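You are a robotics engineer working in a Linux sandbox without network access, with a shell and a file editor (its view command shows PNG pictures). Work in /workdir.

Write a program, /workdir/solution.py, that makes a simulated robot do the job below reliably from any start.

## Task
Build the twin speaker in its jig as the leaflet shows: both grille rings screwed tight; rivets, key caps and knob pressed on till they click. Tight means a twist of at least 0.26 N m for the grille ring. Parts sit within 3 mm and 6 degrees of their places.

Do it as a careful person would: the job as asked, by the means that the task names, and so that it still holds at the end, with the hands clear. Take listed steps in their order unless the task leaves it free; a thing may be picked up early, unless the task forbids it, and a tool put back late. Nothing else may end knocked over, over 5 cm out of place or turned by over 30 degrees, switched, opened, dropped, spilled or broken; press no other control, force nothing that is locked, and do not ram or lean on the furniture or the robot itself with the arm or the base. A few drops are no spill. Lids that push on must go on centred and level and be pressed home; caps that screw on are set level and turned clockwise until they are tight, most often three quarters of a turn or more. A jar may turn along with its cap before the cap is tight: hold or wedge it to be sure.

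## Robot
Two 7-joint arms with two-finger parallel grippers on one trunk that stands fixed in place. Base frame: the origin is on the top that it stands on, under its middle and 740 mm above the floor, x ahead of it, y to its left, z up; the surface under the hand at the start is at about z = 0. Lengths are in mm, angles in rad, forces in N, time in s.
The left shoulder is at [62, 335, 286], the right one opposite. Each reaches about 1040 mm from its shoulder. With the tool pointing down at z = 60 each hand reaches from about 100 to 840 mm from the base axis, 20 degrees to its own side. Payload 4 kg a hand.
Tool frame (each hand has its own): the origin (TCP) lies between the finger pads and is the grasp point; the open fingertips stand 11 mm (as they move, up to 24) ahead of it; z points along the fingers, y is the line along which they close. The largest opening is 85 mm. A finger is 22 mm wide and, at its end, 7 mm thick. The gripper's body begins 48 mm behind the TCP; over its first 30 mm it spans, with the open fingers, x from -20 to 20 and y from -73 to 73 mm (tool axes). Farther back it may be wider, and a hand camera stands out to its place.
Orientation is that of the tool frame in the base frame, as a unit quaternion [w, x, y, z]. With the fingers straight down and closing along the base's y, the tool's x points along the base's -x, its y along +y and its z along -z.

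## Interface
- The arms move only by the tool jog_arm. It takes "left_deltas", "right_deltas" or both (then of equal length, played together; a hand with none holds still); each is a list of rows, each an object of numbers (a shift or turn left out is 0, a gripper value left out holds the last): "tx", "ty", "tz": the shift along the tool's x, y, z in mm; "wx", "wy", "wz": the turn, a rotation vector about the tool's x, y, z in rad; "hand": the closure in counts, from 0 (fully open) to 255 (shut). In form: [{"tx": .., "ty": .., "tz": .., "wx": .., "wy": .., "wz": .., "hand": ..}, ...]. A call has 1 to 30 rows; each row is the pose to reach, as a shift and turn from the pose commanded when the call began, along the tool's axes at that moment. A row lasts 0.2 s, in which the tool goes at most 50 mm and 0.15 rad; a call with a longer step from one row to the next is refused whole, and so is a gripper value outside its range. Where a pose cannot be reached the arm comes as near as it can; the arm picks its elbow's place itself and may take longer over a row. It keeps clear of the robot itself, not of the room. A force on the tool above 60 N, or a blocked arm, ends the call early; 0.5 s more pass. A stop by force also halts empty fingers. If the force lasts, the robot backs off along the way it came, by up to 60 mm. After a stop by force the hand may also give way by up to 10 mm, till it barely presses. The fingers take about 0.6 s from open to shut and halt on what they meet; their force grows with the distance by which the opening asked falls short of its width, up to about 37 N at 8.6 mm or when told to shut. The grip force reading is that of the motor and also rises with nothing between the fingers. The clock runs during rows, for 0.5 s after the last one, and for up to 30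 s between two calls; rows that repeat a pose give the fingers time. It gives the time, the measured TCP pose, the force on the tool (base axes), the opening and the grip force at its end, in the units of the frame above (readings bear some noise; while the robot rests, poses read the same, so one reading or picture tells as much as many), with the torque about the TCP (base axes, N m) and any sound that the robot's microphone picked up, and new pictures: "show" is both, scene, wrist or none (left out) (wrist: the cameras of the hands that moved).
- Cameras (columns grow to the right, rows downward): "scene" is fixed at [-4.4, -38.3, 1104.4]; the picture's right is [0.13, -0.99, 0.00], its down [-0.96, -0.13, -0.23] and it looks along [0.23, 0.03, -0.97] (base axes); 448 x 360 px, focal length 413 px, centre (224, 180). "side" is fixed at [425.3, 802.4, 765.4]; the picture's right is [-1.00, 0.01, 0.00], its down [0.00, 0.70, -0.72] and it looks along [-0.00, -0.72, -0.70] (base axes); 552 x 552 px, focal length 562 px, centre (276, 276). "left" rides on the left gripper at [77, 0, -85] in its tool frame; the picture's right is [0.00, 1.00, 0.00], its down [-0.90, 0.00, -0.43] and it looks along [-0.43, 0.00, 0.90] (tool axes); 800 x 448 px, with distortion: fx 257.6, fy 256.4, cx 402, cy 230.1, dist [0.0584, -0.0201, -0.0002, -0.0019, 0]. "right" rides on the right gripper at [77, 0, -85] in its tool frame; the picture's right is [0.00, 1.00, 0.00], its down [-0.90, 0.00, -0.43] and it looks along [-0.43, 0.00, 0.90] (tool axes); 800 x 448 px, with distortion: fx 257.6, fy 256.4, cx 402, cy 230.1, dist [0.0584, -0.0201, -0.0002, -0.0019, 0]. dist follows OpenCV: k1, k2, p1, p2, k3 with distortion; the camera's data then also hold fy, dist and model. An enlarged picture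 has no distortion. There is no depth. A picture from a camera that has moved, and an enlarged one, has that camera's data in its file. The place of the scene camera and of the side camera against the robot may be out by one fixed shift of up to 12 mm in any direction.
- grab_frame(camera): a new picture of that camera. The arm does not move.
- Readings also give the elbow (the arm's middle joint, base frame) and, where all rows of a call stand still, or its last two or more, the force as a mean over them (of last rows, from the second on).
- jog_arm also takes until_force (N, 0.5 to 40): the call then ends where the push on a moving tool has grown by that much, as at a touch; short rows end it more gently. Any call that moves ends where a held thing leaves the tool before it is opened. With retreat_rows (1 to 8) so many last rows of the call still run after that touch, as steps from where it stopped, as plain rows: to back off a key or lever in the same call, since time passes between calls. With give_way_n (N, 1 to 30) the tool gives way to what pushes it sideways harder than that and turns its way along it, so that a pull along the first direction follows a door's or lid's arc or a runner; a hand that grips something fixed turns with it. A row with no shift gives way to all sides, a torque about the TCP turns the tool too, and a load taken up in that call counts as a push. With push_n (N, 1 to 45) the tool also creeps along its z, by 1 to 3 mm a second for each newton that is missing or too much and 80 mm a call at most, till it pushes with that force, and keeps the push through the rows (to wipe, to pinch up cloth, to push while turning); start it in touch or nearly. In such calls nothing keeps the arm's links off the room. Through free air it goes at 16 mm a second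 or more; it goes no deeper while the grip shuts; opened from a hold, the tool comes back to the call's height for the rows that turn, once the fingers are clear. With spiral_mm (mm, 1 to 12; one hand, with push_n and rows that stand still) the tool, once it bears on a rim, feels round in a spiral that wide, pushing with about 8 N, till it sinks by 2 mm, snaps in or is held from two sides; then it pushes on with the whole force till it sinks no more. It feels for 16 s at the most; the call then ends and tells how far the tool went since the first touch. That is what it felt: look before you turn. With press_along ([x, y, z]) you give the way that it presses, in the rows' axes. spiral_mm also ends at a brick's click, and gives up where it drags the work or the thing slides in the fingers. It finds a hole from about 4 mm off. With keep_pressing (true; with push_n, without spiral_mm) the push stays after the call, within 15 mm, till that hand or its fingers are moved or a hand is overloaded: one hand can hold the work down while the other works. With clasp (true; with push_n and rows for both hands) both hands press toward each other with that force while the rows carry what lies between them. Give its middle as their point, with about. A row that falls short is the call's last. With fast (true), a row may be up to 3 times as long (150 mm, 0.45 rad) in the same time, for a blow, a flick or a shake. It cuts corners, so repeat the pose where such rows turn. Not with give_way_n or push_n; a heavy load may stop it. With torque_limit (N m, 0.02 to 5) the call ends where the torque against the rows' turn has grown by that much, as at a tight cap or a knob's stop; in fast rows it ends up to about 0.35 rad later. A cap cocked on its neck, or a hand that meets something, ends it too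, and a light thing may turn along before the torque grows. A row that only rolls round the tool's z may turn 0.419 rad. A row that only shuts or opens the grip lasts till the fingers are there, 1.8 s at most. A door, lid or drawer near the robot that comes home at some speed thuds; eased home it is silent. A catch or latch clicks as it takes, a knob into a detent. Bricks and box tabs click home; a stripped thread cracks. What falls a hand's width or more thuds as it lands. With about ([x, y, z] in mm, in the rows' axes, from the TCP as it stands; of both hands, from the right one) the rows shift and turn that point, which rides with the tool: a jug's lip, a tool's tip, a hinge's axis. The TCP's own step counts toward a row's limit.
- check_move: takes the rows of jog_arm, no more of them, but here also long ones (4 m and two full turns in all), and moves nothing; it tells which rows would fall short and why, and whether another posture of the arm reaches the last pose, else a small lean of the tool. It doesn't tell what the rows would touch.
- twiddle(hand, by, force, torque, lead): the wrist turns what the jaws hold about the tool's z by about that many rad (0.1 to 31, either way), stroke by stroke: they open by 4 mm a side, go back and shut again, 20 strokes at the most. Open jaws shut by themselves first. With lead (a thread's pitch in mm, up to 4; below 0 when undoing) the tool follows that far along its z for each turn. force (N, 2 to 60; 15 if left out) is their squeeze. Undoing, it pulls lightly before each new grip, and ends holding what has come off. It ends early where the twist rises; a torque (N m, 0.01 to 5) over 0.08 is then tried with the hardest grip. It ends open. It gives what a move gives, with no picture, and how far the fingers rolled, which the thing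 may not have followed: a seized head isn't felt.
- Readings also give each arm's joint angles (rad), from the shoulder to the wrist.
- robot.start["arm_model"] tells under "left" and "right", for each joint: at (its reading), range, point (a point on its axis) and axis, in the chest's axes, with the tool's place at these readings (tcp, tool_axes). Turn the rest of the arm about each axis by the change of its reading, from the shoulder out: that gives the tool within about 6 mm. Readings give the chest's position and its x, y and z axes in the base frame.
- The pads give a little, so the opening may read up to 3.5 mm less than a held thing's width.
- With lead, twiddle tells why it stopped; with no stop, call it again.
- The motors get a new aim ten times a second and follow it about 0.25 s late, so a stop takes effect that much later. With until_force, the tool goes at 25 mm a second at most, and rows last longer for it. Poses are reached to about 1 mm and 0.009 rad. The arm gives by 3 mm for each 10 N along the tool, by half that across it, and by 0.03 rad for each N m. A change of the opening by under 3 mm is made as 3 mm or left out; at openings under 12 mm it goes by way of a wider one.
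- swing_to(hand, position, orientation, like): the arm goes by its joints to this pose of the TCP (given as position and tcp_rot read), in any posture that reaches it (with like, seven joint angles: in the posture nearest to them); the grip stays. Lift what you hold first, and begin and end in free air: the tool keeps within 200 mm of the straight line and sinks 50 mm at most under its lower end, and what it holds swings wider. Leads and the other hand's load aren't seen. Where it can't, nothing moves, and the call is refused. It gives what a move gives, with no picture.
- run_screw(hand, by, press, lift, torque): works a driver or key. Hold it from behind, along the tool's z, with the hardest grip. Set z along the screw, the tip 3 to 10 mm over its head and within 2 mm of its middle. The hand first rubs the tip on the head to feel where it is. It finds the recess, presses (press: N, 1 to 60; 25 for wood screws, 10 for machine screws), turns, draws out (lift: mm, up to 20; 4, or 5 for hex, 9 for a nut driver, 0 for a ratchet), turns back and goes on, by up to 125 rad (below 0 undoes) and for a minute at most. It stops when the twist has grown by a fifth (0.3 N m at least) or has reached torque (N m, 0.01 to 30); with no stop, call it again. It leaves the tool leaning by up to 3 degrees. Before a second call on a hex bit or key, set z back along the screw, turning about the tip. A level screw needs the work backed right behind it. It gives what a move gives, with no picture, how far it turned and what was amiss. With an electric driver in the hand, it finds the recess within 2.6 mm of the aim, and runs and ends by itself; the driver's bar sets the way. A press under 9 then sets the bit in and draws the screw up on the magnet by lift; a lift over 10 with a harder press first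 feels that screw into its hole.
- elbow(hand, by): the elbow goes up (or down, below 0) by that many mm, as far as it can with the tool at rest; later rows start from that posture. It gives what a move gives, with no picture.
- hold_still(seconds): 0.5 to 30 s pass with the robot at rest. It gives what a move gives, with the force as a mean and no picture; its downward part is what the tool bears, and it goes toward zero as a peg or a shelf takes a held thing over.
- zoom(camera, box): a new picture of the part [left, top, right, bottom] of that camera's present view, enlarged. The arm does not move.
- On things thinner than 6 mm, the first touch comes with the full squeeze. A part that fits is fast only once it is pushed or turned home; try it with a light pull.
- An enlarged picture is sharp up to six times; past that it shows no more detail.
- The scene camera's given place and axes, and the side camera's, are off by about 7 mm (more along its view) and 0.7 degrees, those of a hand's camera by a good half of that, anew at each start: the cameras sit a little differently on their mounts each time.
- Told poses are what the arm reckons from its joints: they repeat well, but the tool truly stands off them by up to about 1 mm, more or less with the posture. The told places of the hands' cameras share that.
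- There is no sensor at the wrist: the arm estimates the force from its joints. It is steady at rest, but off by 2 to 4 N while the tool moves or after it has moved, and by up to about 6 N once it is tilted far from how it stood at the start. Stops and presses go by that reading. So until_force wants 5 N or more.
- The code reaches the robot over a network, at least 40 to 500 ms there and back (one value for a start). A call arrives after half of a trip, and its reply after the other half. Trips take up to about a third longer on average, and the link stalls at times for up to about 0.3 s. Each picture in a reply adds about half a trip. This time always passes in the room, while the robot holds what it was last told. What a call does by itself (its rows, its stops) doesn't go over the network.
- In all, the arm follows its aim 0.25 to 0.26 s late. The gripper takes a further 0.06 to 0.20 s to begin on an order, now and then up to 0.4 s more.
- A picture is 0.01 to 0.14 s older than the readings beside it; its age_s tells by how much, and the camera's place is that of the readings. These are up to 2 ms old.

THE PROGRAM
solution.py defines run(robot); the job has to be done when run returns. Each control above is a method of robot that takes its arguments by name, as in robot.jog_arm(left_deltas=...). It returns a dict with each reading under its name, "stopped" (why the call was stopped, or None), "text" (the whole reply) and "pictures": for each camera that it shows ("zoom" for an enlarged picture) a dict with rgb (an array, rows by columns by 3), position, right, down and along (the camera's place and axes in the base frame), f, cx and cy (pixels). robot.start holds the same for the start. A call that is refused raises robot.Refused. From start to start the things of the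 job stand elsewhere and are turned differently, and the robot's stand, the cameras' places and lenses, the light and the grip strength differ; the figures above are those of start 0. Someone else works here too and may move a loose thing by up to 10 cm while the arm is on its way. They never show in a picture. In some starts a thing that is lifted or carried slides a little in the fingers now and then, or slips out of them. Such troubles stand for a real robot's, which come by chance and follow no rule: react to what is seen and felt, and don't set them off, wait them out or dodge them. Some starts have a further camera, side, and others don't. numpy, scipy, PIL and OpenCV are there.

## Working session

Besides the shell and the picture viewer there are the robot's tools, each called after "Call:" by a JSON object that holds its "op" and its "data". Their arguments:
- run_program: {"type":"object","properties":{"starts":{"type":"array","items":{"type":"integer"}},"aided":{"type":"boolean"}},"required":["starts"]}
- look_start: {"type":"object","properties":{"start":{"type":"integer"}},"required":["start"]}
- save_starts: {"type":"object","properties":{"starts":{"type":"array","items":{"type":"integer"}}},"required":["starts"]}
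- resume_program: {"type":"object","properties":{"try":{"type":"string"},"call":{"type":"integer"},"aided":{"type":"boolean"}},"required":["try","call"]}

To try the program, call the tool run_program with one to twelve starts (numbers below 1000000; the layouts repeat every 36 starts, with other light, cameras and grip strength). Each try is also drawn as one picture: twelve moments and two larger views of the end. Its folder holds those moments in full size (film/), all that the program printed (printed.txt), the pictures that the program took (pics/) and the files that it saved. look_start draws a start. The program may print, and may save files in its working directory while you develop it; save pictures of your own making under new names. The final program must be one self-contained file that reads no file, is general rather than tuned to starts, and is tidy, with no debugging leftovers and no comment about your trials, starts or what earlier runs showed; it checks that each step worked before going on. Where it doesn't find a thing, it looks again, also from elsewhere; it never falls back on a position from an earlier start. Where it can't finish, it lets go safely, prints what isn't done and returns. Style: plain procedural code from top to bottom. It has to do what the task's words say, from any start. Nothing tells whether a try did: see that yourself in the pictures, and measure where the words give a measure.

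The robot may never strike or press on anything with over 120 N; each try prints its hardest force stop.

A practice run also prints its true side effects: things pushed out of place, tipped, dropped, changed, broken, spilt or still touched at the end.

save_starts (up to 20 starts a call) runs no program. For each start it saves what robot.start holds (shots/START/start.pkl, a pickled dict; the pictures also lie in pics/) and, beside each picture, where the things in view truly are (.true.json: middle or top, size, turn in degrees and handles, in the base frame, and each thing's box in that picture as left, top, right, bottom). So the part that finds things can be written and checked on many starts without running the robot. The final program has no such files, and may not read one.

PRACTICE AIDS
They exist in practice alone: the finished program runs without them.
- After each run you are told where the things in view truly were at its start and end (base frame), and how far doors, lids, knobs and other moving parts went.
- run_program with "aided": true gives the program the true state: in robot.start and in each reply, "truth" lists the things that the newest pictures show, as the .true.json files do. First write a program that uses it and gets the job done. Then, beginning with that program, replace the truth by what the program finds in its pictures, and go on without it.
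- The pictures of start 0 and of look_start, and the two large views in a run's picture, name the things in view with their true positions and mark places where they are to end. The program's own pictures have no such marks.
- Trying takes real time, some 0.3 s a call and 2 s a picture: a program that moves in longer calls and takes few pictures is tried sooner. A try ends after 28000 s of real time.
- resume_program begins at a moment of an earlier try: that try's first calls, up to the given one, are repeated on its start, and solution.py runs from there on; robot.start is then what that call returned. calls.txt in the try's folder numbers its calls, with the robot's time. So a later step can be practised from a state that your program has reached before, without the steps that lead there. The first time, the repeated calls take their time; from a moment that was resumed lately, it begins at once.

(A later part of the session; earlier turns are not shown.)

```bash
cd /workdir && cat src/e_find.py src/e_lost.py
```

```text
# ---------------------------------------------------------------- finding things

def white_balance(views):
    """Gains that give the blue mat its usual colour."""
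    pixels = np.vstack([cv2.blur(view["rgb"].astype(np.float32), (5, 5))[::4, ::4].reshape(-1, 3) for view in views])
    bluish = np.log((pixels[:, 2] + 4) / (pixels[:, 0] + 4))
    split = (np.percentile(bluish, 10) + 3 * np.percentile(bluish, 88)) / 4
    return np.float32([70, 90, 115]) / np.median(pixels[bluish > split], 0)


def colour_mask(view, colour):
    if "colours" not in view["memo"]:
        levels = np.log(cv2.GaussianBlur(view["rgb"].astype(np.float32), (0, 0), 1.0) * cell["gain"][view["hand"]] + 4)
        red, blue, light = levels[..., 0] - levels[..., 1], levels[..., 2] - levels[..., 1], np.exp(levels.mean(2))
        view["memo"]["colours"] = {
            "teal": (red < -0.38) & (blue > 0.03) & (blue < 0.33), "green": (red < -0.2) & (blue < 0.0), "blue": blue > 0.4,
            "orange": (red > 0.3) & (blue < -0.25), "red": (red > 0.35) & (blue > -0.2), "yellow": (blue < -0.45) & (red < 0.3),
            "light": (light > 128) & (np.abs(red + 0.03) < 0.11) & (np.abs(blue - 0.03) < 0.12),
            "grey": (light > 100) & (np.abs(red + 0.06) < 0.1) & (np.abs(blue - 0.07) < 0.11),
            "dark": (light < 40) | (light < 64) & (red > -0.18) & (blue > -0.02) & (blue < 0.2)}
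    return view["memo"]["colours"][colour]


def silhouette(view, pieces, margin=0):
    """The pixels that these (shape, pose) pairs fill, widened by a margin in pixels."""
    mask = np.zeros(view["rgb"].shape[:2], np.uint8)
    for shape, pose in pieces:
        points = apply(pose, shape["points"])
        pixels, ahead = project(view, points), apply(inverse(view["pose"]), points)[:, 2] > 15
        for index, _ in shape["bodies"]:
            if ahead[index].sum() > 2:
                cv2.fillConvexPoly(mask, cv2.convexHull(np.rint(pixels[index][ahead[index]]).astype(np.int32)), 1)
    return cv2.dilate(mask, np.ones((2 * margin + 1, 2 * margin + 1), np.uint8)) > 0


def patches(view, kind, known):
    """Places (x, y, yaw) where a patch of this kind's colour and size shows, apart from the known pieces."""
    colour, half_x, half_y, height, _ = LOOKS[kind]
    step = np.clip(min(half_x, half_y) / 6, 1.25, 4)
    mask = (colour_mask(view, colour) & ~silhouette(view, known + view["covers"], 2)).astype(np.uint8)
    (x0, y0), (x1, y1) = cell["table"]
    eye = view["pose"][:3, 3]
    low, high = np.maximum([x0, y0], eye[:2] - 1.3 * eye[2]), np.minimum([x1, y1], eye[:2] + 1.3 * eye[2])
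    if np.any(high - low < 10 * step):
        return []
    grid = np.stack(np.meshgrid(np.arange(low[0], high[0], step), np.arange(low[1], high[1], step), [height]), -1)[:, :, 0]
    pixels = project(view, grid)
    plan = (sample(mask * 255, pixels) > 127) & in_picture(view, pixels, 0)
    outlines = cv2.findContours(plan.astype(np.uint8), cv2.RETR_EXTERNAL, cv2.CHAIN_APPROX_SIMPLE)[0]
    if colour in ("teal", "green", "orange"):
        outlines = [cv2.convexHull(outline) for outline in outlines]
    filled = cv2.drawContours(np.zeros(plan.shape, np.uint8), outlines, -1, 1, -1)
    depth = cv2.distanceTransform(filled, cv2.DIST_L2, 5) * step
    least = min(half_x, half_y)
    count, labels = cv2.connectedComponents((depth > 0.6 * least).astype(np.uint8))
    places = []
    for label in range(1, count):
        core = labels == label
        if depth[core].max() < 1.45 * least + 2:
            (x, y), (along, across), angle = cv2.minAreaRect(grid[core][:, :2].astype(np.float32))
            if abs(max(along, across) - min(along, across) - 2 * abs(half_x - half_y)) < 0.7 * max(half_x, half_y) + 12:
                places.append((x, y, np.radians(angle) + np.pi / 2 * ((along > across) != (half_x > half_y))))
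    return places


def look_alikes(kind, pose, by):
    """The pose, those turned a little from it, and the quarter turns of a part that is nearly square."""
    quarters = {"amplifier board": 4, "felt pad": 2}.get(kind, 1)
    return [pose @ turn(Z * (k * np.pi / 2 + side * by)) for k in range(quarters) for side in (0, -1, 1)[:1 + 2 * bool(LOOKS[kind][4])]]


def resting_poses(kind, x, y, yaw):
    """The ways that a part may rest round a patch: a rivet stands on its head or lies, all else stands."""
    if kind != "push rivet":
        return look_alikes(kind, flat_pose(x, y, 0, yaw), 4 / LOOKS[kind][2])
    return [shift(x, y, 23) @ DOWN] + [flat_pose(x, y, height, k * np.pi / 6) @ turn(Y * tilt) @ shift(0, 0, -16)
                                       for k in range(12) for tilt, height in ((np.pi / 2, 7), (1.87, 8.7))]


def standing(pose):
    return abs(pose[2, 2]) > 0.99999


def freedom_of(kind, pose, lift=0.0, nod=0.03):
    """How far a resting part may be off along and about its axes."""
    spin = bool(LOOKS[kind][4])
    return [3, 3, lift, 0, 0, 0.1 * spin] if standing(pose) else [2, 2, 2, nod, nod, 0.03 * spin]


def likeness(kind, pose, view, known):
    """From 0 to 1, how well the colours in and round a part's outline agree with it."""
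    shape, free = SHAPES[kind], ~silhouette(view, known + view["covers"], 1)
    inside = silhouette(view, [(shape, pose)])
    band = silhouette(view, [(shape, pose)], 2 + int(0.12 * np.sqrt(inside.sum()))) & ~silhouette(view, [(shape, pose)], 1)
    mask = colour_mask(view, LOOKS[kind][0])
    if (inside & free).sum() < 25 or not (band & free).any():
        return 0.0
    return min(mask[inside & free].mean() / COLOUR_SHARES.get(kind, 0.8), 1) * (1 - mask[band & free].mean())


def fit_part(kind, starts, views, known, span):
    """The best fit of a part near any of the starting poses, and its score from 0 to 1."""
    shape = SHAPES[kind]
    views = [dict(view, covers=view["covers"] + known) for view in views]
    first = views[0]
    step = max(np.linalg.norm(starts[0][:3, 3] - first["pose"][:3, 3]) / first["f"] * 1.5, span / 14)
    best = (0.0, starts[0])
    for _, pose in ranked(shape, starts, [first], span, step)[:4]:
        pose, found = refine(shape, pose, views, freedom_of(kind, pose, nod=0.17), (4, 3, 2, 2), 300)
        score = found * np.mean([likeness(kind, pose, view, known) for view in views]) * (1 if standing(pose) else 0.92)
        if score > best[0]:
            best = (score, pose)
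    return best


def near_pieces(pieces, point, reach):
    return [(shape, pose) for shape, pose in pieces
            if np.linalg.norm(apply(pose, shape["points"])[:, :2] - point[:2], axis=1).min() < reach]


def find_kind(kind, views, known):
    """All that looks like this kind in the pictures, the likeliest first."""
    size = max(LOOKS[kind][1:3])
    sightings = [(np.array(place), view) for view in views for place in patches(view, kind, known)]
    sightings.sort(key=lambda s: np.linalg.norm(s[0][:2] - s[1]["pose"][:2, 3])
                   + 600 * np.mean(~uncovered(s[1], circle(1.3 * size, 0, *s[0][:2]), s[1]["covers"])) ** 0.25)
    things, tried = [], []
    for place, view in sightings:
        if sum(np.linalg.norm(place[:2] - spot) < size for spot in tried) > 1 or any(
                np.linalg.norm(place[:2] - t["pose"][:2, 3]) < size + 4 and t["score"] > 0.6 for t in things):
            continue
        tried.append(place[:2])
        seeing = [view] + [v for p, v in sightings if v is not view and np.linalg.norm(p[:2] - place[:2]) < size + 4][:1]
        score, pose = fit_part(kind, resting_poses(kind, *place), seeing, near_pieces(known, place, size + 120), 5 + size / 6)
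        things.append({"kind": kind, "pose": pose, "score": score})
    things.sort(key=lambda thing: -promise(thing))
    return [t for k, t in enumerate(things)
            if all(np.linalg.norm(middle_of(t) - middle_of(u)) > 1.6 * min(LOOKS[kind][1:3]) for u in things[:k])]


def middle_in(kind):
    return Z * SHAPES[kind]["points"][:, 2].max() / 2


def middle_of(thing):
    return apply(thing["pose"], middle_in(thing["kind"]))


def radius_of(kind):
    return np.linalg.norm(SHAPES[kind]["points"] - middle_in(kind), axis=1).max()


def promise(thing):
    """A thing's score, less for each time that one was sought or reached for there in vain."""
    near = [np.linalg.norm(middle_of(thing)[:2] - spot[:2]) < 0.5 * radius_of(thing["kind"]) + 8 for spot in cell["in vain"]]
    return thing["score"] * 0.8 ** sum(near)


def find_leaflet(views, housing):
    """The leaflet leans somewhere behind the housing: find where its white margin stands out best."""
    up, across = np.array([0.49, 0, 0.87]), np.linspace(-200, 200, 15)[:, None] * Y
    sides = np.vstack([side * Y + np.linspace(15, 150, 8)[:, None] * up / 211 for side in (1, -1)])
    inside = np.vstack([across + 6 * up, sides * [211, 206, 211]])
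    outside = np.vstack([across - 7 * X, sides * [211, 220, 211]])
    places = np.stack(np.meshgrid(np.arange(140, 340, 4), np.arange(-120, 121, 6), [0]), -1).reshape(-1, 1, 3) + housing[:3, 3]
    best = (-np.inf, None)
    for yaw in np.arange(-0.21, 0.22, 0.03):
        scores = 0
        for view in views:
            pixels = [project(view, places + apply(turn(Z * yaw), points)) for points in (inside, outside)]
            white = cv2.GaussianBlur(colour_mask(view, "light").astype(np.float32), (0, 0), 2)
            seen = in_picture(view, pixels[0]) & in_picture(view, pixels[1])
            scores = scores + ((sample(white, pixels[0]) - sample(white, pixels[1])) * seen).sum(1)
        if scores.max() > best[0]:
            best = (scores.max(), flat_pose(*places[scores.argmax(), 0], yaw))
    return {"kind": "leaflet", "pose": best[1], "score": best[0] / len(inside)}


def survey_views(hand, places, height):
    views = []
    for x, y in places:
        if travel(hand, looking_at((x, y * SIDE[hand], 0), height, np.pi)):
            views.append(enlarge(hand, (400, 140), 1.6))
    return views


def wanted(kind):
    return sum(step[0] == kind for step in STEPS) - sum(thing["kind"] == kind for thing in cell["built"])


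def loose(kind):
    return [thing for thing in cell["loose"] if thing["kind"] == kind]


def missing(kind):
    return len(loose(kind)) < wanted(kind)


def sort_out(views):
    """Find the loose parts in the pictures, the large ones first. Tells whether all were there."""
    known = cell["room"] + pieces_of(cell["fixed"] + cell["built"])
    cell["loose"] = []
    for kind in LOOKS:
        count = wanted(kind) if kind != "rack" else 1
        if kind != "housing" and count:
            things = [thing for thing in find_kind(kind, views, known)[:count] if thing["score"] > 0.45]
            cell["loose"] += things
            known = known + pieces_of(things)
    log('survey', [(t['kind'], middle_of(t).round().tolist(), round(float(t['score']), 2)) for t in cell['loose']])  #DBG
    return not any(map(missing, GRIPS))


# ---------------------------------------------------------------- finding a part that has fallen or been moved
# It may lie any way up, on the table or on anything else, so it is sought in space, in three pictures at once.

def attitudes(kind):
    """The ways that a part may lie, as poses with its middle at the origin."""
    period = LOOKS[kind][4]
    tilts = {"front panel": (0, 0.2), "amplifier board": (0, 0.4, 0.8)}.get(kind, np.arange(4 if period else 7) * np.pi / 6)
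    spins = np.arange(0, period - 0.01, np.pi / (14 if kind == "front panel" else 8)) if period else (0,)
    counts = [max(round(12 * np.sin(tilt)), 6) if np.sin(tilt) > 0.1 else 1 for tilt in tilts]
    return [turn(Z * (2 * np.pi * k / count)) @ turn(Y * tilt) @ turn(Z * spin) @ shift(*-middle_in(kind))
            for tilt, count in zip(tilts, counts) for k in range(count) for spin in spins]


def with_novelty(view, known):
    """The picture, with the edges that the known pieces account for played down."""
    view = dict(view, novelty=np.ones(view["rgb"].shape[:2], np.float32), memo={}, covers=view["covers"] + known)
    for shape, pose in known:
        points = edge_points(shape, pose, dict(view, covers=[cover for cover in view["covers"] if cover[1] is not pose]), 12000)[0]
        for pixel in project(view, apply(pose, points)):
            cv2.circle(view["novelty"], tuple(np.rint(pixel).astype(int).tolist()), 2, 0.3, -1)
    return view


def tint(kind, view, points):
    """From 0.4 to 1, how much of a part's colour shows round each of these points."""
    blur = 0.6 * min(LOOKS[kind][1:3]) * scale_at(view, points.mean(0))
    share = cv2.GaussianBlur(colour_mask(view, LOOKS[kind][0]).astype(np.float32), (0, 0), blur)
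    return 0.4 + 0.6 * np.minimum(sample(share, project(view, points)) / (0.6 * COLOUR_SHARES.get(kind, 0.8)), 1)


def sweep(kind, views, places, step):
    """For a few places on the table and a few higher up, where the part's outline and colour show best, its likeliest poses."""
    shape, middle, turns, radius = SHAPES[kind], places.mean(0), attitudes(kind), radius_of(kind)
    scores = np.zeros((len(turns), len(places)), np.float32)
    for view in views:
        maps, spots = edge_maps(view, 0.6 * step * scale_at(view, middle)), project(view, places)[:, None].astype(np.float32)
        sizes = np.float32(view["f"] / scale_at(view, middle) / apply(inverse(view["pose"]), places)[:, 2:, None])
        weights = tint(kind, view, places) * uncovered(view, places + 0.5 * radius * Z, view["covers"], 1)
        for k, attitude in enumerate(turns):
            pose = shift(*middle) @ attitude
            points, normals, _ = edge_points(shape, pose, dict(view, covers=[]), 30 + 1.5 * radius)
            outline = np.float32(project(view, apply(pose, points)) - project(view, middle))
            scores[k] += weights * edge_scores(maps, spots + sizes * outline, normals)
    groups, low, least = [], places[:, 2] < 0.45 * radius + 10, 0.5 * scores.max()
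    for among in (low, ~low) * 3:
        best = scores.max(0) * among
        if best.max() > least:
            near = np.linalg.norm(places - places[best.argmax()], axis=1) < 0.4 * radius + 4
            groups.append([shift(*places[near][scores[k, near].argmax()]) @ turns[k] for k in np.argsort(-scores[:, near].max(1))[:8]])
            scores[:, near] = 0
    return groups


def bore_shows(kind, pose, views):
    """Above 0 where the hole in a cap's or knob's underside shows as the pose has it, below 0 where it fails to."""
    if kind not in BORES:
        return 0.0
    facing = [view for view in views if unit(view["pose"][:3, 3] - pose[:3, 3]) @ pose[:3, 2] < -0.25]
    return sum(refine(shape_of([], [circle(BORES[kind], 0)]), pose, [view], [0.5, 0.5, 0.5, 0, 0, 0], (3, 2))[1] - 0.55 for view in facing)


def rated(kind, pose, views):
    """A part fitted near a pose, with a score up to about 1: by its edges, by how many of them show and are new, and by its colour."""
    shape = SHAPES[kind]
    pose, found = refine(shape, pose, views, [3, 3, 3, 0.15, 0.15, 0.15 * bool(LOOKS[kind][4])], (5, 4, 3, 2, 2), 300)
    colours, news = [], []
    for view in views:
        inside = colour_mask(view, LOOKS[kind][0])[silhouette(view, [(shape, pose)])]
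        colours.append(min(inside.sum() / (inside.size + 1) / COLOUR_SHARES.get(kind, 0.8), 1))
        points = apply(pose, edge_points(shape, pose, dict(view, covers=[]), 300)[0])
        news.append(np.mean(sample(view["novelty"], project(view, points)) * uncovered(view, points, view["covers"])) if len(points) else 0)
    thing = {"kind": kind, "pose": pose, "strayed": True}
    sunk = np.clip(-points_of(thing)[:, 2].min() / 3 - 1, 0, 1)
    score = found * (0.6 + 0.4 * np.median(colours)) * (0.5 + 0.5 * np.median(news)) + 0.1 * bore_shows(kind, pose, views)
    return dict(thing, score=score * (1 - sunk))


def close_in(kind, poses, views, step):
    """Better the poses in ever finer steps, and give the best as a thing."""
    shape, spin, radius = SHAPES[kind], bool(LOOKS[kind][4]), radius_of(kind)
    centring = shift(*middle_in(kind))
    finest = 2.5 / scale_at(views[0], apply(poses[0], middle_in(kind)))
    while step > finest:
        turns = [np.eye(4)] + [turn(side * axis * min(0.9 * step / radius, 0.2)) for axis in (X, Y, Z)[:2 + spin] for side in (1, -1)]
        step /= 2
        poses = [pose @ centring @ by @ inverse(centring) for pose in poses for by in turns]
        poses = [pose for _, pose in ranked(shape, poses, views, 2 * step, step, (X, Y, Z))[:5]]
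    if not spin:
        poses = poses[:3] + [pose @ centring @ DOWN @ inverse(centring) for pose in poses[:2]]
    return max((rated(kind, pose, views) for pose in poses), key=lambda thing: thing["score"])


def strays(kind, views, point, reach, guesses=()):
    """What looks like a part of this kind near a point, and isn't a known one, the likeliest first."""
    radius, known = radius_of(kind), near_pieces(known_pieces(), point, reach + 150)
    others = np.reshape([middle_of(t) for t in cell["built"] + cell["loose"] if radius_of(t["kind"]) < 2 * radius and t["kind"] != "rack"], (-1, 3))
    step = max(radius / 7, reach / 60)
    line = np.arange(-reach, reach + step, step)
    places = np.stack(np.meshgrid(point[0] + line, point[1] + line, np.arange(5, 100, 1.5 * step)), -1).reshape(-1, 3)
    places = places[np.linalg.norm(places[:, :2] - point[:2], axis=1) < reach + step]
    gaps = np.minimum(distances(places, solids_of(known_pieces()), 0.5 * radius + 7), places[:, 2])
    places = places[(gaps > 4 - radius / 2) & (gaps < 0.45 * radius + 6) & np.all(np.linalg.norm(places[:, None] - others, axis=2) > 10, 1)]
    views = [with_novelty(view, known) for view in views]
    groups = sweep(kind, views, places, step) + [[guess["pose"]] for guess in guesses]
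    things = [thing for thing in (close_in(kind, poses, views, step) for poses in groups) if np.all(np.linalg.norm(middle_of(thing) - others, axis=1) > 7)]
    log('strays', [(middle_of(t).round().tolist(), round(float(tilt_of(t['pose'])), 2), round(float(t['score']), 2)) for t in things])  #DBG
    return sorted(things, key=lambda thing: -promise(thing))


def look_round(point, reach):
    """Pictures of all within reach of a point, from three sides. The hand leans where the point is too near or too far."""
    hands = sorted(HANDS, key=lambda hand: np.linalg.norm(tool(hand)[:2, 3] - point[:2]))
    for leans, hand in product(((0,), (0, 0.35, -0.35, 0.7)), hands):
        toward, views = unit((point - shoulder(hand)) * [1, 1, 0]), []
        for roll in (-2.0, 0, 2.0):
            poses = [shift(*point) @ turn(np.cross(Z, toward) * lean)
                     @ looking_at((0, 0, 0), 185 + 0.5 * reach + rise, np.arctan2(toward[1], toward[0]) + np.pi + roll + by) @ shift(85, 0, 0)
                     for lean in leans for rise in (0, 60, 140) for by in (0, 0.6, -0.6)]
            poses = [pose for pose in poses if joints_for(hand, pose, 0.03) is not None]
            if poses and read(hand, "width") < 80:
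                set_fingers(hand, 85)
            if poses and park(other(hand)) and any(travel(hand, pose) for pose in poses):
                views.append(look(hand, point, reach))
        [keep(f'f{len(cell["built"])}_{k}', v) for k, v in enumerate(views)]  #DBG
        if len(views) > 1:
            return views
    return []


def adopt(thing):
    """Count a found part among the loose ones, as standing if it nearly does."""
    if thing["kind"] in BLOCKS and thing["pose"][2, 2] < 0:
        thing["pose"] = thing["pose"] @ shift(*2 * middle_in(thing["kind"])) @ DOWN
    pose = thing["pose"]
    if tilt_of(pose) < 0.07 and np.ptp(apply(pose, rectangle(*LOOKS[thing["kind"]][1:3], 0))[:, 2]) < 3 and pose[2, 3] < 2.5:
        thing["pose"] = flat_pose(*pose[:2, 3], 0, yaw_of(pose))
    cell["loose"].append(thing)


def find_again(kind, point, reach):
    """Seek a part round a point, and make sure of it from close by. A doubtful find is only noted."""
    point = np.array([point[0], point[1], 25.0])
    log('find again', kind, point, reach)  #DBG
    views = look_round(point, reach + 0.6 * radius_of(kind))
    guesses = strays(kind, views, point, reach) if views else []
    for guess in [guess for guess in guesses if promise(guess) > 0.4][:3]:
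        views = look_round(middle_of(guess), radius_of(kind) + 20)
        for thing in strays(kind, views, middle_of(guess), 0.15 * radius_of(kind) + 6, [guess])[:1] if views else ():
            if promise(thing) > 0.62:
                adopt(thing)
                return
            cell["doubtful"].append(thing)
```

```bash
cd /workdir && cat src/f_plan.py src/g_hand.py
```

```text
# ---------------------------------------------------------------- choosing grips
# A grip is a tool pose in the part's frame, with the width between the fingers.

def symmetries(kind):
    period = LOOKS[kind][4] or np.pi / 12
    return [turn(Z * angle) for angle in np.arange(round(2 * np.pi / period)) * period]


def grip_at(point, width, yaw=0.0, lean=0.0):
    """The grip whose fingertips come down to a point. A leaning finger does so with its lower corner."""
    pose = pointing_down((*point[:2], 0), yaw, lean) @ shift(-4 * np.sign(lean), 0, 5 - tip_of(width))
    return raised(pose, point[2] - apply(pose, finger_shape(width)["points"])[:, 2].min()), width


def building_grips(kind):
    return [grip_at((*at, tip), width, yaw) for at, yaws, width, tip, _ in GRIPS[kind] for yaw in yaws]


def moving_grips(kind, leans):
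    return [grip_at((*at, tip), width, yaw, lean) for at, yaws, width, *tips in GRIPS[kind]
            for tip in set(tips) for yaw in yaws for lean in leans]


def turning_grips(kind, back):
    """Grips from the underside, which leave the top to the other hand, held back by so much."""
    width, reach, _ = TURNING[kind]
    return [(DOWN @ grip_at((0, 0, -reach), width, 0, lean)[0] @ shift(0, 0, -back), width)
            for lean in (0, 0.3, -0.3, 0.5, -0.5, 0.9, 1.25, np.pi / 2) if lean > 1 or not back]


def taking_over_grip(kind):
    return grip_at((0, 0, TURNING[kind][2]), GRIPS[kind][0][2])


def any_grips(kind):
    """Grips from all sides, also off the fingers' middle and on a small part's ends, to get it out of a tight place."""
    if kind in ("amplifier board", "front panel"):
        return moving_grips(kind, (0, 0.45, -0.45))
    length = 2 * middle_in(kind)[2]
    axes = [(flat_pose(*at, (tip + length) / 2, yaw), width) for at, yaws, width, tip, _ in GRIPS[kind] for yaw in yaws]
    axes += [(shift(*middle_in(kind)) @ turn(X * side * np.pi / 2), length) for side in (1, -1) if kind in PUSH_FITS]
    return [(axis @ pointing_down((0, 0, 0), 0, lean) @ shift(aside, 0, depth - tip_of(width)), width) for axis, width in axes
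            for lean in np.arange(16 if width != length else 1) * np.pi / 8 for aside in (0, 7, -7) for depth in (5.5, 3)]


def edge_grips(kind, depth):
    """Grips on any two opposite faces of a block, reaching only so deep past its nearest edge."""
    grips = []
    for across in (np.eye(4), turn(Z * np.pi / 2), turn(X * np.pi / 2)) if kind in BLOCKS else ():
        for lean in np.arange(16) * np.pi / 8:
            pose = shift(*middle_in(kind)) @ across @ pointing_down((0, 0, 0), 0, lean)
            points = apply(inverse(pose), SHAPES[kind]["points"])
            width, edge = np.ptp(points[:, 1]), points[points[:, 2] < points[:, 2].min() + depth]
            grips += [(pose @ shift(x, 0, edge[:, 2].min() + depth - tip_of(width)) @ turn(Z * yaw), width)
                      for x in np.linspace(edge[:, 0].min() + 5, edge[:, 0].max() - 5, 3) for yaw in ALONG]
    return grips


def pose_cost(hand, pose, points, solids):
    """How awkward a tool pose is for the arm and for lack of room; infinite where it won't do."""
    joints = joints_for(hand, pose, 0.03)
    if joints is None or joints_for(hand, raised(pose, 80), 0.03) is None or pose[1, 3] * SIDE[hand] < -290:
        return np.inf
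    if np.any(apply(pose, points)[:, 2] < np.interp(points[:, 2], [-30, 0], [6, 0])):
        return np.inf
    room = clearance(apply(raised(pose, 3), points), solids, 14)
    if room < 1.5 or any(clearance(apply(backed_off(pose, by), points[::2]), solids, least) < least for by, least in ((20, 1), (60, 8))):
        return np.inf
    tried = sum(np.linalg.norm(pose[:3, 3] - old[:3, 3]) < 12 and np.linalg.norm(rotvec(inverse(old) @ pose)) < 0.6 for old in cell["failed"])
    return 40 / room + 0.3 * joints[6] ** 2 + 2 * (joints[3] - 1.7) ** 2 + 30 * max(joints[0] - 1.1, 0) + 15 * tried


def best_pose(hand, poses, opening, solids, extra):
    points = gripper_points(opening)
    costs = [pose_cost(hand, pose, points, solids) + extra(pose) if extra(pose) < np.inf else np.inf for pose in poses]
    return min(costs), poses[int(np.argmin(costs))]


def placing_pose(hand, kind, place, grip, width):
    """The best tool pose for building a part in, with the camera over the housing if it can be."""
    middle = cell["housing"]["pose"][:2, 3]
    return best_pose(hand, [place @ twin @ grip for twin in symmetries(kind)], width + 5, solids_of(known_pieces()),
                     lambda pose: np.linalg.norm(apply(pose, 77 * X)[:2] - middle) / 30)


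def best_first(plans):
    return sorted((plan for plan in plans if plan["cost"] < np.inf), key=lambda plan: plan["cost"])


def leaning_cost(pose):
    lean = np.pi - tilt_of(pose)
    return 20 * lean if lean < 1.0 else np.inf


def picking_plans(thing, grips, **purpose):
    """Ways for either hand to take a part with one of these grips, the best first."""
    plans, solids = [], solids_of(known_pieces(thing))
    for hand, (grip, width) in product(HANDS, grips):
        poses = [thing["pose"] @ twin @ grip for twin in symmetries(thing["kind"])]
        for room, extra in ((12, 0), (6, 12)):
            cost, pose = best_pose(hand, poses, min(width + room, 85), solids, leaning_cost)
            plans.append({"cost": cost + extra, "hand": hand, "thing": thing, "grip": inverse(thing["pose"]) @ pose,
                          "width": width, "opening": min(width + room, 85), **purpose})
            if cost < 20:
                break
    return best_first(plans)


def direct_plans(thing, place):
    """Ways to take a part that also suit its place, or that let the other hand take it over, the best first."""
    kind = thing["kind"]
    plans = picking_plans(thing, building_grips(kind))
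    plans = best_first(dict(plan, cost=plan["cost"] + placing_pose(plan["hand"], kind, place, plan["grip"], plan["width"])[0]) for plan in plans)
    if plans or kind not in TURNING:
        return plans
    placing = {hand: placing_pose(other(hand), kind, place, *taking_over_grip(kind))[0] for hand in HANDS}
    for back in (0, 1.3, 2.5):
        plans = plans or best_first(dict(plan, cost=plan["cost"] + placing[plan["hand"]])
                                    for plan in picking_plans(thing, turning_grips(kind, back), hand_over=True))
    return plans


def free_places(kind, solids):
    """Poses on the table for a part, the roomiest and nearest to the housing first."""
    middle = cell["housing"]["pose"][:3, 3]
    spots = np.array([(x, y, 5.0) for x in range(200, 640, 25) for y in middle[1] + np.arange(-450, 451, 25)])
    costs = np.hypot(2 * (spots[:, 0] - 380), spots[:, 1] - middle[1]) / 12 - distances(spots, solids, radius_of(kind) + 55)
    return [flat_pose(*spots[k, :2], 0, yaw) for k in np.argsort(costs)[:40] for yaw in np.arange(8) * np.pi / 4]


def places_for(hand, kind, grip, width, attitude):
    """The free places where this hand can set a part down with this grip, that way up."""
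    solids, points = solids_of(known_pieces()), gripper_points(min(width + 12, 85))
    attitude = pose_of(attitude[:3, :3]) @ shift(*-middle_in(kind))
    resting = raised(attitude, -apply(attitude, SHAPES[kind]["points"])[:, 2].min())
    return (place @ resting for place in free_places(kind, solids) if pose_cost(hand, place @ resting @ grip, points, solids) < 9)


def standing_plan(thing, place):
    """A way to take a part, leaning if need be, and stand it where it can be built in from. None where there is none."""
    for leans in ((0,), (0.3, -0.3), (0.45, -0.45), (0.62, -0.62), (0.8,)) if thing["kind"] != "push rivet" else ():
        for plan in picking_plans(thing, moving_grips(thing["kind"], leans))[:3]:
            for spot in places_for(plan["hand"], thing["kind"], plan["grip"], plan["width"], np.eye(4)):
                if direct_plans(dict(thing, pose=spot), place):
                    return dict(plan, spot=spot)
    return None


def freeing_plan(thing):
    """A way to get a part into the open, as it lies. None where there is none."""
    kind = thing["kind"]
    for grips in (any_grips(kind), edge_grips(kind, 13), edge_grips(kind, 7)):
        for plan in picking_plans(thing, grips)[:6]:
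            for spot in places_for(plan["hand"], kind, plan["grip"], plan["width"], thing["pose"]):
                return dict(plan, spot=spot)
    return None


def plan_for(kind, place):
    """The best way to get a part of this kind nearer to its place; one that has strayed goes first. None where there is none."""
    for strayed in (True, False):
        things = [thing for thing in loose(kind) if ("strayed" in thing) == strayed]
        plans = chain(best_first(plan for thing in things for plan in direct_plans(thing, place)),
                      (standing_plan(thing, place) for thing in things), map(freeing_plan, things))
        for plan in filter(None, plans):
            return plan
    return None


# ---------------------------------------------------------------- taking and carrying

def lose_track(thing):
    cell["loose"] = [t for t in cell["loose"] if t is not thing]
    cell["last seen"] = middle_of(thing)


def holding(hand):
    """Whether the fingers still have their part. One that has slipped out is struck off."""
    held = cell["held"][hand]
    if held and (read(hand, "width") < held["read"] / 2 or read(hand, "finger_force") < 8):
        log('LOST', held['kind']); brief(hand)  #DBG
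        lose_track({"kind": held["kind"], "pose": tool(hand) @ held["grip"]})
        cell["held"][hand] = None
    return cell["held"][hand] is not None


def grasp(hand, kind, pose, width):
    """Shut the fingers on a part that stands at this pose. Tells whether they met its width."""
    before, opening = read(hand, "width"), set_fingers(hand, 0)
    brief(hand)  #DBG
    if not (width / 3 if kind == "felt pad" else width - 4) < opening < width + 2.5:
        set_fingers(hand, before)
        return False
    grip = inverse(tool(hand)) @ pose
    cell["held"][hand] = {"kind": kind, "grip": grip, "first grip": grip, "width": width, "read": opening}
    return True


def sight(plan):
    """Look at a part from two places, and end just over it. Tells whether it lies as planned."""
    hand, thing = plan["hand"], plan["thing"]
    kind, shape, before = thing["kind"], SHAPES[thing["kind"]], thing["pose"]
    points, solids = gripper_points(plan["opening"]), solids_of(known_pieces())
    vantages = [raised(before @ plan["grip"], 70 + LOOKS[kind][2] / 2) @ shift(-back, 0, 0) for back in (65, 35, 0)]
    vantage = next((v for v in vantages if joints_for(hand, v) is not None and clearance(apply(v, points), solids, 15) >= 15), vantages[-1])
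    if not travel(hand, vantage):
        log('no way to vantage')  #DBG
        return False
    known = near_pieces(known_pieces(thing), middle_of(thing), LOOKS[kind][2] + 80)
    views = [look(hand, points_of(thing), 14, known)]
    starts = look_alikes(kind, before, 0.04) if standing(before) else [before]
    fits = [refine(shape, start, views, freedom_of(kind, before))
            for _, start in ranked(shape, starts, views, 3 if "strayed" in thing else 8, 0.6)[:4]]
    pose, found = max(fits, key=lambda fit: fit[1])
    keep(f'take{len(cell["built"])}a', views[0]); log('look1', kind, round(found, 2), pose[:3, 3] - before[:3, 3], round(float(np.linalg.norm(rotvec(inverse(before) @ pose))), 2))  #DBG
    if found < (0.68 if kind == "push rivet" and "strayed" not in thing else 0.5):
        lose_track(thing)
        return False
    thing["pose"] = pose
    if np.linalg.norm(rotvec(inverse(before) @ pose)) > 0.6:
        return False
    if move(hand, backed_off(pose @ plan["grip"], 35 + 20 * (not standing(before))), until_force=14)["stopped"]:
        return False
    views.append(look(hand, points_of(thing), 6, known))
    pose = refine(shape, pose, views, freedom_of(kind, before, 1.0), (8, 6, 4, 3, 2, 2))[0]
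    pose, found = refine(shape, pose, views[1:], [0.6, 0.6, 0.3, 0, 0, 0], (6, 4, 3, 2, 2))
    keep(f'take{len(cell["built"])}b', views[1]); log('look2', kind, round(found, 2), pose[:3, 3] - thing['pose'][:3, 3], pose[:3, 3])  #DBG
    if found < 0.45:
        lose_track(thing)
        return False
    thing["pose"] = raised(pose, 0.4 * (before[2, 3] - pose[2, 3]))
    return True


def take(plan):
    """Close the fingers on a part and lift it. Tells whether they hold it."""
    hand, thing = plan["hand"], plan["thing"]
    set_fingers(hand, plan["opening"])
    if not (park(other(hand)) and sight(plan)):
        return False
    goal = thing["pose"] @ plan["grip"]
    move(hand, goal, pace=4, until_force=9)
    off = (inverse(tool(hand)) @ goal)[:3, 3]
    lose_track(thing)
    if np.linalg.norm(off) > 3 or not grasp(hand, thing["kind"], goal @ shift(0, -off[1], 0) @ inverse(plan["grip"]), plan["width"]):
        log('no grasp', off)  #DBG
        cell["in vain"].append(middle_of(thing))
        move(hand, backed_off(goal, 45), pace=10)
        return False
    move(hand, raised(goal, 35), pace=10, until_force=25)
    return holding(hand)


def fit_held(hand):
    """See how the part sits in the fingers, where it may have slid or turned. Tells whether it is still held."""
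    if not holding(hand):
        return False
    held = cell["held"][hand]
    tip = shift(0, 0, tip_of(held["width"]) - 4)
    shape = joined([(SHAPES[held["kind"]], inverse(tip) @ held["first grip"])])
    if held["kind"] == "felt pad":
        shape = shape_of([shape["points"] * [1, read(hand, "width") / held["width"], 1]])
    frame, last = tool(hand) @ tip, tool(hand) @ held["grip"] @ inverse(held["first grip"]) @ tip
    view = look(hand, apply(frame, shape["points"]), 8)
    keep(f'held{len(cell["built"])}', view)  #DBG
    yaws = (-0.04, 0, 0.04) if held["kind"] == "front panel" else (0,)
    stubby = held["kind"] in (*STEMS, "knob")
    freedom = [2, 0.5, 3, 0, 0, 0] if stubby else [3, 1, 3, 0.03, 0.1, 0.05]
    starts = [nudged(frame, [*(-slide * frame[2, :3]), 0, nod, yaw]) for slide in (0, 2.5, 5)
              for nod in np.arange(-3, 4) * 0.06 if nod == 0 or not stubby for yaw in yaws]
    starts = [frame, last] + [pose for _, pose in ranked(shape, starts, [view], 3, 0.75, (frame[:3, 0], frame[:3, 1]))[:4]]
    pose, found = max((refine(shape, start, [view], freedom, (9, 6, 4, 3, 2, 2)) for start in starts), key=lambda fit: fit[1])
    log('held', round(found, 2), (inverse(frame) @ pose)[:3, 3], 1e3 * rotvec(inverse(frame) @ pose))  #DBG
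    if found > 0.55:
        moved = inverse(frame) @ pose
        # A small part's distance from the camera shows poorly: along that line, keep near to how it was taken.
        ray, trust = unit(apply(inverse(frame), view["pose"][:3, 3])), np.array([2, 2, 0.45])
        along = -(trust * ray) @ moved[:3, 3] / (trust @ ray ** 2 + (min(LOOKS[held["kind"]][1:3]) / 15) ** 2)
        held["grip"] = tip @ shift(*(along * ray)) @ moved @ inverse(tip) @ held["first grip"]
    return holding(hand)


def let_go(hand, room):
    """Open the fingers by so much and lift them clear."""
    set_fingers(hand, min(cell["held"][hand]["width"] + room, 85))
    cell["held"][hand] = None
    move(hand, backed_off(tool(hand), 40), pace=10)


def set_down(hand, spot, sure=True):
    """Put the held part on the table. One that may not stand as meant will be sought again."""
    held = cell["held"][hand]
    if not (travel(hand, raised(spot @ inverse(held["grip"]), 25)) and fit_held(hand)):
        return
    goal = spot @ inverse(held["grip"])
    if not move(hand, raised(goal, 6), pace=5, until_force=8)["stopped"]:
        move(hand, raised(goal, -4), pace=1, until_force=6)
    log('set down', spot[:3, 3], (inverse(goal) @ tool(hand))[:3, 3])  #DBG
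    if holding(hand):
        let_go(hand, 12)
        thing = {"kind": held["kind"], "pose": spot}
        cell["loose"].append(thing)
        if not (sure and standing(spot)):
            lose_track(thing)


def hand_over(giver):
    """Turn a part over: the other hand takes it by its top. Tells whether that hand has it."""
    taker, held = other(giver), cell["held"][giver]
    kind, twins = held["kind"], symmetries(held["kind"])
    meet = shift(*cell["housing"]["pose"][:2, 3], 0) @ shift(140, 0, 125) @ turn(X * SIDE[giver] * np.pi / 2) @ shift(0, 0, -23)
    cost, pose = best_pose(giver, [meet @ twin @ inverse(held["grip"]) for twin in twins], held["width"], solids_of(known_pieces()),
                           lambda pose: 20 * (pose[2, 2] - pose[2, 0]))
    if not (cost < np.inf and travel(giver, pose) and fit_held(giver)):
        return False
    part = tool(giver) @ held["grip"]
    grip, width = taking_over_grip(kind)
    body, points = solids_of([(shape_of(gripper_solids(held["width"])[:7]), tool(giver))]), gripper_points(width + 12)
    set_fingers(taker, width + 12)
    for goal in sorted((part @ twin @ grip for twin in twins), key=lambda pose: -pose[2, 0]):
        if joints_for(taker, goal, 0.1) is not None and clearance(apply(goal, points), body, 8) >= 8 and travel(taker, goal @ shift(0, 0, -50)):
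            break
    else:
        return False
    if not move(taker, goal, pace=3, until_force=8)["stopped"] and holding(giver) and grasp(taker, kind, part, width):
        set_fingers(giver, held["width"] + 18)
        cell["held"][giver] = None
    move(taker, goal @ shift(0, 0, -50), pace=10)
    return holding(taker) and park(giver)
```

```bash
cd /workdir && cat src/h_build.py src/i_job.py dbg.py
```

```text
# ---------------------------------------------------------------- building in

# Where to aim, along the tool's x and y, in one try after another.
AIMS = [(0, 0), (0, 0), (-1.1, 0), (1.1, 0), (0, 1.1), (0, -1.1), (-2.2, 0), (2.2, 0)]


def built(kind):
    return next(thing for thing in [cell["housing"]] + cell["built"] if thing["kind"] == kind)


def place_of(step):
    return built(step[1])["pose"] @ step[2]


def covering(hand, thing):
    """What may hide a thing that is built in."""
    held = cell["held"][hand]
    carried = [(SHAPES[held["kind"]], tool(hand) @ held["grip"])] if held else []
    return carried + pieces_of(t for t in [cell["housing"]] + cell["built"] if t is not thing)


def locate(hand, base, near):
    """See afresh, from the hand's present place, where the thing stands that a part goes on. All that is built goes with it."""
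    view = look(hand, [near, apply(tool(hand), [60, 0, 40])], 45, covering(hand, base))
    keep(f'base{len(cell["built"])}', view)  #DBG
    pose, found = refine(SHAPES[base["kind"]], base["pose"], [view], [1, 1, 0.7, 0, 0, 0.006], (7, 5, 4, 3, 2, 2), 1200)
    log('locate', base['kind'], round(found, 2), (inverse(base['pose']) @ pose)[:3, 3], round(1e3 * rotvec(inverse(base['pose']) @ pose)[2], 1), pose[:3, 3])  #DBG
    if found > 0.55:
        change = pose @ inverse(base["pose"])
        for thing in [cell["housing"]] + cell["built"]:
            thing["pose"] = change @ thing["pose"]


def lower(hand, step, twin, height):
    """Bring the part down on its place. While it lands too high, lift it, look again and try beside that."""
    cell["heard"] = ""
    for aim in AIMS:
        if not fit_held(hand):
            return False
        locate(hand, built(step[1]), place_of(step)[:3, 3])
        goal = place_of(step) @ twin @ inverse(cell["held"][hand]["grip"]) @ shift(*aim, 0)
        if not move(hand, raised(goal, height - 9), pace=5, until_force=9)["stopped"]:
            move(hand, raised(goal, -6), pace=1.2, until_force=6)
        log('touch', step[0], aim, (inverse(goal) @ tool(hand))[:3, 3], 1e3 * rotvec(inverse(goal) @ tool(hand))); brief(hand)  #DBG
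        if not holding(hand):
            return False
        if tool(hand)[2, 3] - goal[2, 3] < 4 and (step[0] not in PUSH_FITS or press_home(hand)):
            return True
        move(hand, raised(tool(hand), goal[2, 3] + height - tool(hand)[2, 3]), pace=5)
    return False


def press_home(hand):
    """Push harder and harder till the part clicks."""
    for force in (12, 18, 24, 30):
        if "snap" in cell["heard"] or not holding(hand):
            break
        move(hand, cell["aim"][hand], rests=7, push_n=force)
        log('push', force); brief(hand)  #DBG
    return "snap" in cell["heard"]


def seated(hand, thing):
    """Whether a part that has been let go shows in its place, at a first look or at a second from higher up."""
    shape = SHAPES[thing["kind"]]
    for rise in (0, 30):
        if rise:
            move(hand, raised(tool(hand), rise), rests=10)
        view = look(hand, points_of(thing), 12, covering(hand, thing))
        keep(f'seat{len(cell["built"])}', view)  #DBG
        pose, found = refine(shape, thing["pose"], [view], [1.5, 1.5, 1.2, 0.015, 0.015, 0.02 * bool(LOOKS[thing["kind"]][4])],
                             (12, 9, 6, 4, 3, 2, 2))
        off = np.linalg.norm(apply(pose, shape["points"]) - points_of(thing), axis=1).max()
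        log('SEAT', thing['kind'], round(found, 2), round(off, 2), (inverse(thing['pose']) @ pose)[:3, 3], 1e3 * rotvec(inverse(thing['pose']) @ pose))  #DBG
        if found > 0.6 and off < 3.3:
            return True
    return False


def twist(hand, ring, by):
    """Turn a ring on its collar, stroke by stroke. Tells whether the twist rose to the tightening torque."""
    grip = building_grips("grille ring")[0][0]
    move(hand, flat_pose(*ring["pose"][:3, 3], yaw_of(tool(hand) @ inverse(grip))) @ grip, 70, pace=4, until_force=9)
    torque = {"torque": TIGHTENING_TORQUE} if by > 0 else {}
    reading = note(hand, cell["robot"].twiddle(hand=hand, by=by, force=40, lead=THREAD_PITCH * np.sign(by), **torque))
    brief(hand)  #DBG
    set_fingers(hand, 70)
    move(hand, raised(tool(hand), 40), pace=10)
    return "rose to the torque" in reading["text"]


def tighten(hand, ring):
    """Screw a ring tight and see that it went down. One that didn't is undone again."""
    tight = any(twist(hand, ring, 14.0) for _ in range(3))
    ring["pose"] = raised(ring["pose"], -THREAD_DEPTH)
    if tight and seated(hand, ring):
        return True
    twist(hand, ring, -14.0)
    return False


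def build_in(hand, step):
    """Put the held part in its place and make it fast. Tells whether it is."""
    kind, held = step[0], cell["held"][hand]
    cost, pose = placing_pose(hand, kind, place_of(step), inverse(held["grip"]), held["width"])
    twin = inverse(place_of(step)) @ pose @ held["grip"]
    height = {"speaker driver": 35, "grille ring": 28}.get(kind, 25)
    log('place', kind, hand, round(cost, 1))  #DBG
    if kind == "push rivet":
        # Go round the open collars, which a rivet could fall into.
        travel(hand, pose_of(pose[:3, :3], apply(cell["housing"]["pose"], [110, 165 * np.sign(step[2][1, 3]), 105])))
    if not (cost < np.inf and holding(hand) and travel(hand, raised(pose, height)) and lower(hand, step, twin, height)):
        if holding(hand):
            cell["failed"].append(pose)
        return False
    let_go(hand, 6)
    thing = {"kind": kind, "pose": place_of(step)}
    if not (seated(hand, thing) or kind in PUSH_FITS) or kind == "grille ring" and not tighten(hand, thing):
        lose_track(thing)
        return False
    cell["built"].append(thing)
    return True


# ---------------------------------------------------------------- the job

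# Points under each hand's camera (x, y on its own side) and the camera's height, for a first and a second look round.
ROUNDS = [([(330, 330), (600, 330), (560, 60), (330, 60)], 430),
          ([(260, 200), (400, 450), (560, 450), (520, 200), (450, -20), (280, 20)], 380)]


def make_room():
    """The robot's own parts, and the walls along the far and the right edge of the table."""
    if "housing" not in cell:
        return robot_pieces()
    walls = shape_of([block(50, 900, 0, 900, 540, 0), block(900, 50, 0, 900, 0, -800)])
    return robot_pieces() + [(walls, shift(*cell["housing"]["pose"][:2, 3], 0))]


def begin(robot):
    start = robot.start
    cell.clear()
    cell.update(robot=robot, reading=start, mount=dict.fromkeys(HANDS, MOUNT), samples=dict.fromkeys(HANDS, 1),
                held=dict.fromkeys(HANDS), fixed=[], built=[], loose=[], failed=[], heard="", gain={}, table=[(0, -700), (760, 700)])
    cell["shoulder"] = {hand: np.array(start["arm_model"][hand]["point"][0]) * [1, 1, 0] + start["chest position"] for hand in HANDS}
    cell["in vain"], cell["doubtful"] = [], []
    cell["lens"] = {hand: dict(start["pictures"][hand], rgb=None) for hand in HANDS}
    cell["aim"] = {hand: tool(hand) for hand in HANDS}
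    cell["room"] = make_room()
    for hand in HANDS:
        move(hand, raised(tool(hand), max(345 - tool(hand)[2, 3], 0)))
        swing(hand, rest_pose(hand))


def get_bearings():
    """Find the housing, learn the cameras' places from it, and find all else. Tells whether the housing was found."""
    views = []
    for hand in HANDS:
        for places, height in ROUNDS:
            views += survey_views(hand, places, height)
            cell["gain"][hand] = white_balance([view for view in views if view["hand"] == hand])
            cell["fixed"] = cell["fixed"] or [thing for thing in find_kind("housing", views, cell["room"])[:1] if thing["score"] > 0.3]
            if cell["fixed"]:
                break
        else:
            return False
        housing = cell["housing"] = cell["fixed"][0]
        housing["pose"] = flat_pose(*housing["pose"][:3, 3], wrap(yaw_of(housing["pose"]), np.pi))
        if not calibrate(hand):
            return False
        park(hand)
    for view in views:
        view["pose"] = view["tool"] @ cell["mount"][view["hand"]]
    [keep(f's{k}', v) for k, v in enumerate(views)]  #DBG
    x, y = housing["pose"][:2, 3]
    cell["table"], cell["room"] = [(0, y - 660), (x + 460, y + 660)], make_room()
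    cell["fixed"] += [{"kind": "jig", "pose": housing["pose"]},
                      find_leaflet([view for view in views if view["pose"][0, 3] > 500], housing["pose"])]
    if not sort_out(views):
        survey()
    return True


def survey():
    """Look the whole table over again, and from other places too while a part is missing."""
    views = []
    for places, height in ROUNDS:
        for hand in HANDS:
            park(other(hand))
            views += survey_views(hand, places, height)
        [keep(f'r{len(cell["built"])}_{k}', v) for k, v in enumerate(views)]  #DBG
        if sort_out(views):
            return


def make_sure(thing):
    lose_track(thing)
    find_again(thing["kind"], cell.pop("last seen"), 30)


def seek(kind):
    """Find a part that is missing: round where it was last, by a survey, and then patch by patch all over the table.
    A doubtful find is tried once the places near by have shown nothing better."""
    start = cell.pop("last seen", None)
    if start is not None:
        find_again(kind, start, 130)
    if not missing(kind):
        return
    before = [middle_of(thing) for thing in loose(kind)]
    survey()
    for thing in loose(kind):
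        if all(np.linalg.norm(middle_of(thing) - middle) > 15 for middle in before):
            make_sure(thing)
            if missing(kind):
                cell["in vain"].append(middle_of(thing))
    middle = cell["housing"]["pose"][:2, 3]
    tiles = [middle + (x, y) for x in (-170, 0, 170, 340) for y in np.arange(-3.5, 4) * 170]
    tiles.sort(key=lambda tile: np.linalg.norm(tile - middle) + (0 if start is None else np.linalg.norm(tile - start[:2])))
    for count, tile in enumerate(tiles):
        doubtful = [thing for thing in cell["doubtful"] if thing["kind"] == kind and promise(thing) > 0.55 - 0.008 * count]
        if missing(kind) and doubtful and count > 1:
            adopt(max(doubtful, key=promise))
        if missing(kind):
            find_again(kind, tile, 125)
    cell["doubtful"] = []


def put_away(hand):
    """Put what the hand still holds on a free spot of the table, upright if it can be."""
    if holding(hand):
        held = cell["held"][hand]
        for attitude in (np.eye(4), DOWN @ held["grip"])[held["kind"] == "push rivet":]:
            for spot in islice(places_for(hand, held["kind"], inverse(held["grip"]), held["width"], attitude), 0, 40, 13):
                set_down(hand, spot, sure=False)
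                if not holding(hand):
                    return
        move(hand, raised(tool(hand), -tool(hand)[2, 3]), pace=10, until_force=8)
        lose_track({"kind": held["kind"], "pose": tool(hand) @ held["grip"]})
        let_go(hand, 12)


def attempt(plan, step):
    """Take the part, and either move it or build it in. Tells whether it is built in."""
    hand, goal = plan["hand"], plan["thing"]["pose"] @ plan["grip"]
    if not take(plan):
        cell["failed"].append(goal)
    elif "spot" in plan:
        set_down(hand, plan["spot"])
    elif "hand_over" in plan:
        return hand_over(hand) and build_in(other(hand), step)
    else:
        return build_in(hand, step)
    return False


def do_step(step):
    """Build one part in. After a mishap, find the part and begin the step again. Tells whether it is done."""
    kind, searches = step[0], 0
    cell["failed"], cell["in vain"] = [], []
    for _ in range(14):
        if missing(kind):
            seek(kind)
        for thing in loose(kind):
            if not (standing(thing["pose"]) or "strayed" in thing):
                make_sure(thing)
        plan = plan_for(kind, place_of(step))
        log('PLAN', kind, plan and (plan['hand'], round(plan['cost'], 1), plan['grip'][:3, 2].round(2), plan['opening'], [k for k in ('spot', 'hand_over') if k in plan]))  #DBG
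        if plan is None:
            searches += 1
            if searches > 2:
                break
            cell["loose"] = [thing for thing in cell["loose"] if thing["kind"] != kind]
        elif attempt(plan, step):
            checkpoint(len(cell['built']))  #DBG
            return True
        for hand in HANDS:
            put_away(hand)
    return False


def work_through():
    for step in STEPS[len(cell["built"]):]:
        if not do_step(step):
            return


def run(robot):
    robot = Counted(robot)  #DBG
    try:
        begin(robot)
        if get_bearings():
            checkpoint(0)  #DBG
            work_through()
    except robot.Refused as refusal:
        print("The robot refused a move:", refusal)
    for hand in HANDS:
        put_away(hand)
        park(hand)
    left = [step[0] for step in STEPS[len(cell["built"]):]]
    print("Not built in: " + ", ".join(left) if left else "The speaker is built.")
    log('END', left)  #DBG


import pickle, time, base64, zlib
LOG = open('log.txt', 'w', buffering=1)
np.set_printoptions(precision=2, suppress=True, linewidth=170, legacy='1.25')
def log(*a): print(f"[{cell['reading']['clock']:.0f} #{CALLS[0]}]", *a, file=LOG)
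CALLS = [0]
KEPT = {}
def keep(name, view):
    KEPT[name] = KEPT.get(name, 0) + 1
    name += '' if KEPT[name] == 1 else f'_{KEPT[name]}'
    ok, png = cv2.imencode('.png', view['rgb'][..., ::-1])
    pickle.dump({k: v for k, v in view.items() if k in ('hand','tool','pose','f','fy','cx','cy','dist')} | {'reading': {k: v for k, v in cell['reading'].items() if k not in ('pictures', 'truth')}, 'state': state()}, open(name + '.pkl', 'wb'))
    open(name + '.png', 'wb').write(png.tobytes())
def state():
    return {k: v for k, v in cell.items() if k not in ('robot', 'reading', 'room')}
def checkpoint(name):
    pickle.dump((CALLS[0], state()), open(f'cp_{name}.pkl', 'wb')); log('checkpoint', name)
def brief(h):
    r = cell['reading']
    log(' ', h, r[h+'_position'], 'F', r[h+'_contact_force'], 'T', r[h+'_torque'], 'w', r[h+'_width'], r[h+'_finger_force'])
def extra(r):
    return [l for l in r['text'].split('\n') if not l.startswith(('clock', 'left_', 'right_', 'chest', 'left joints', 'right joints')) and l.strip()]
class Counted:
    def __init__(self, robot): self.r = robot; self.start = robot.start; self.Refused = robot.Refused
    def __getattr__(self, name):
        def call(**kw):
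            CALLS[0] += 1
            try: r = getattr(self.r, name)(**kw)
            except self.Refused as e:
                log('REFUSED', name, e); raise
            if name not in ('zoom', 'grab_frame', 'check_move') and (r['stopped'] or extra(r)): log('   >>', name, [e.replace('the force on the tool changed by as much as was asked; the commanded pose now lies on the row\'s line, as far along as the tool got', 'UNTIL') for e in extra(r)], {k: r[k] for k in r if not k.startswith(('left','right','chest','stopped')) and k not in ('text','pictures','clock','truth')} or '')
            return r
        return call
def restore(robot, blob):
    n, st = pickle.loads(zlib.decompress(base64.b64decode(blob)))
    CALLS[0] = n
    cell.clear(); cell.update(st); cell.update(robot=Counted(robot), reading=robot.start); cell['room'] = make_room(); cell.setdefault('doubtful', [])
```

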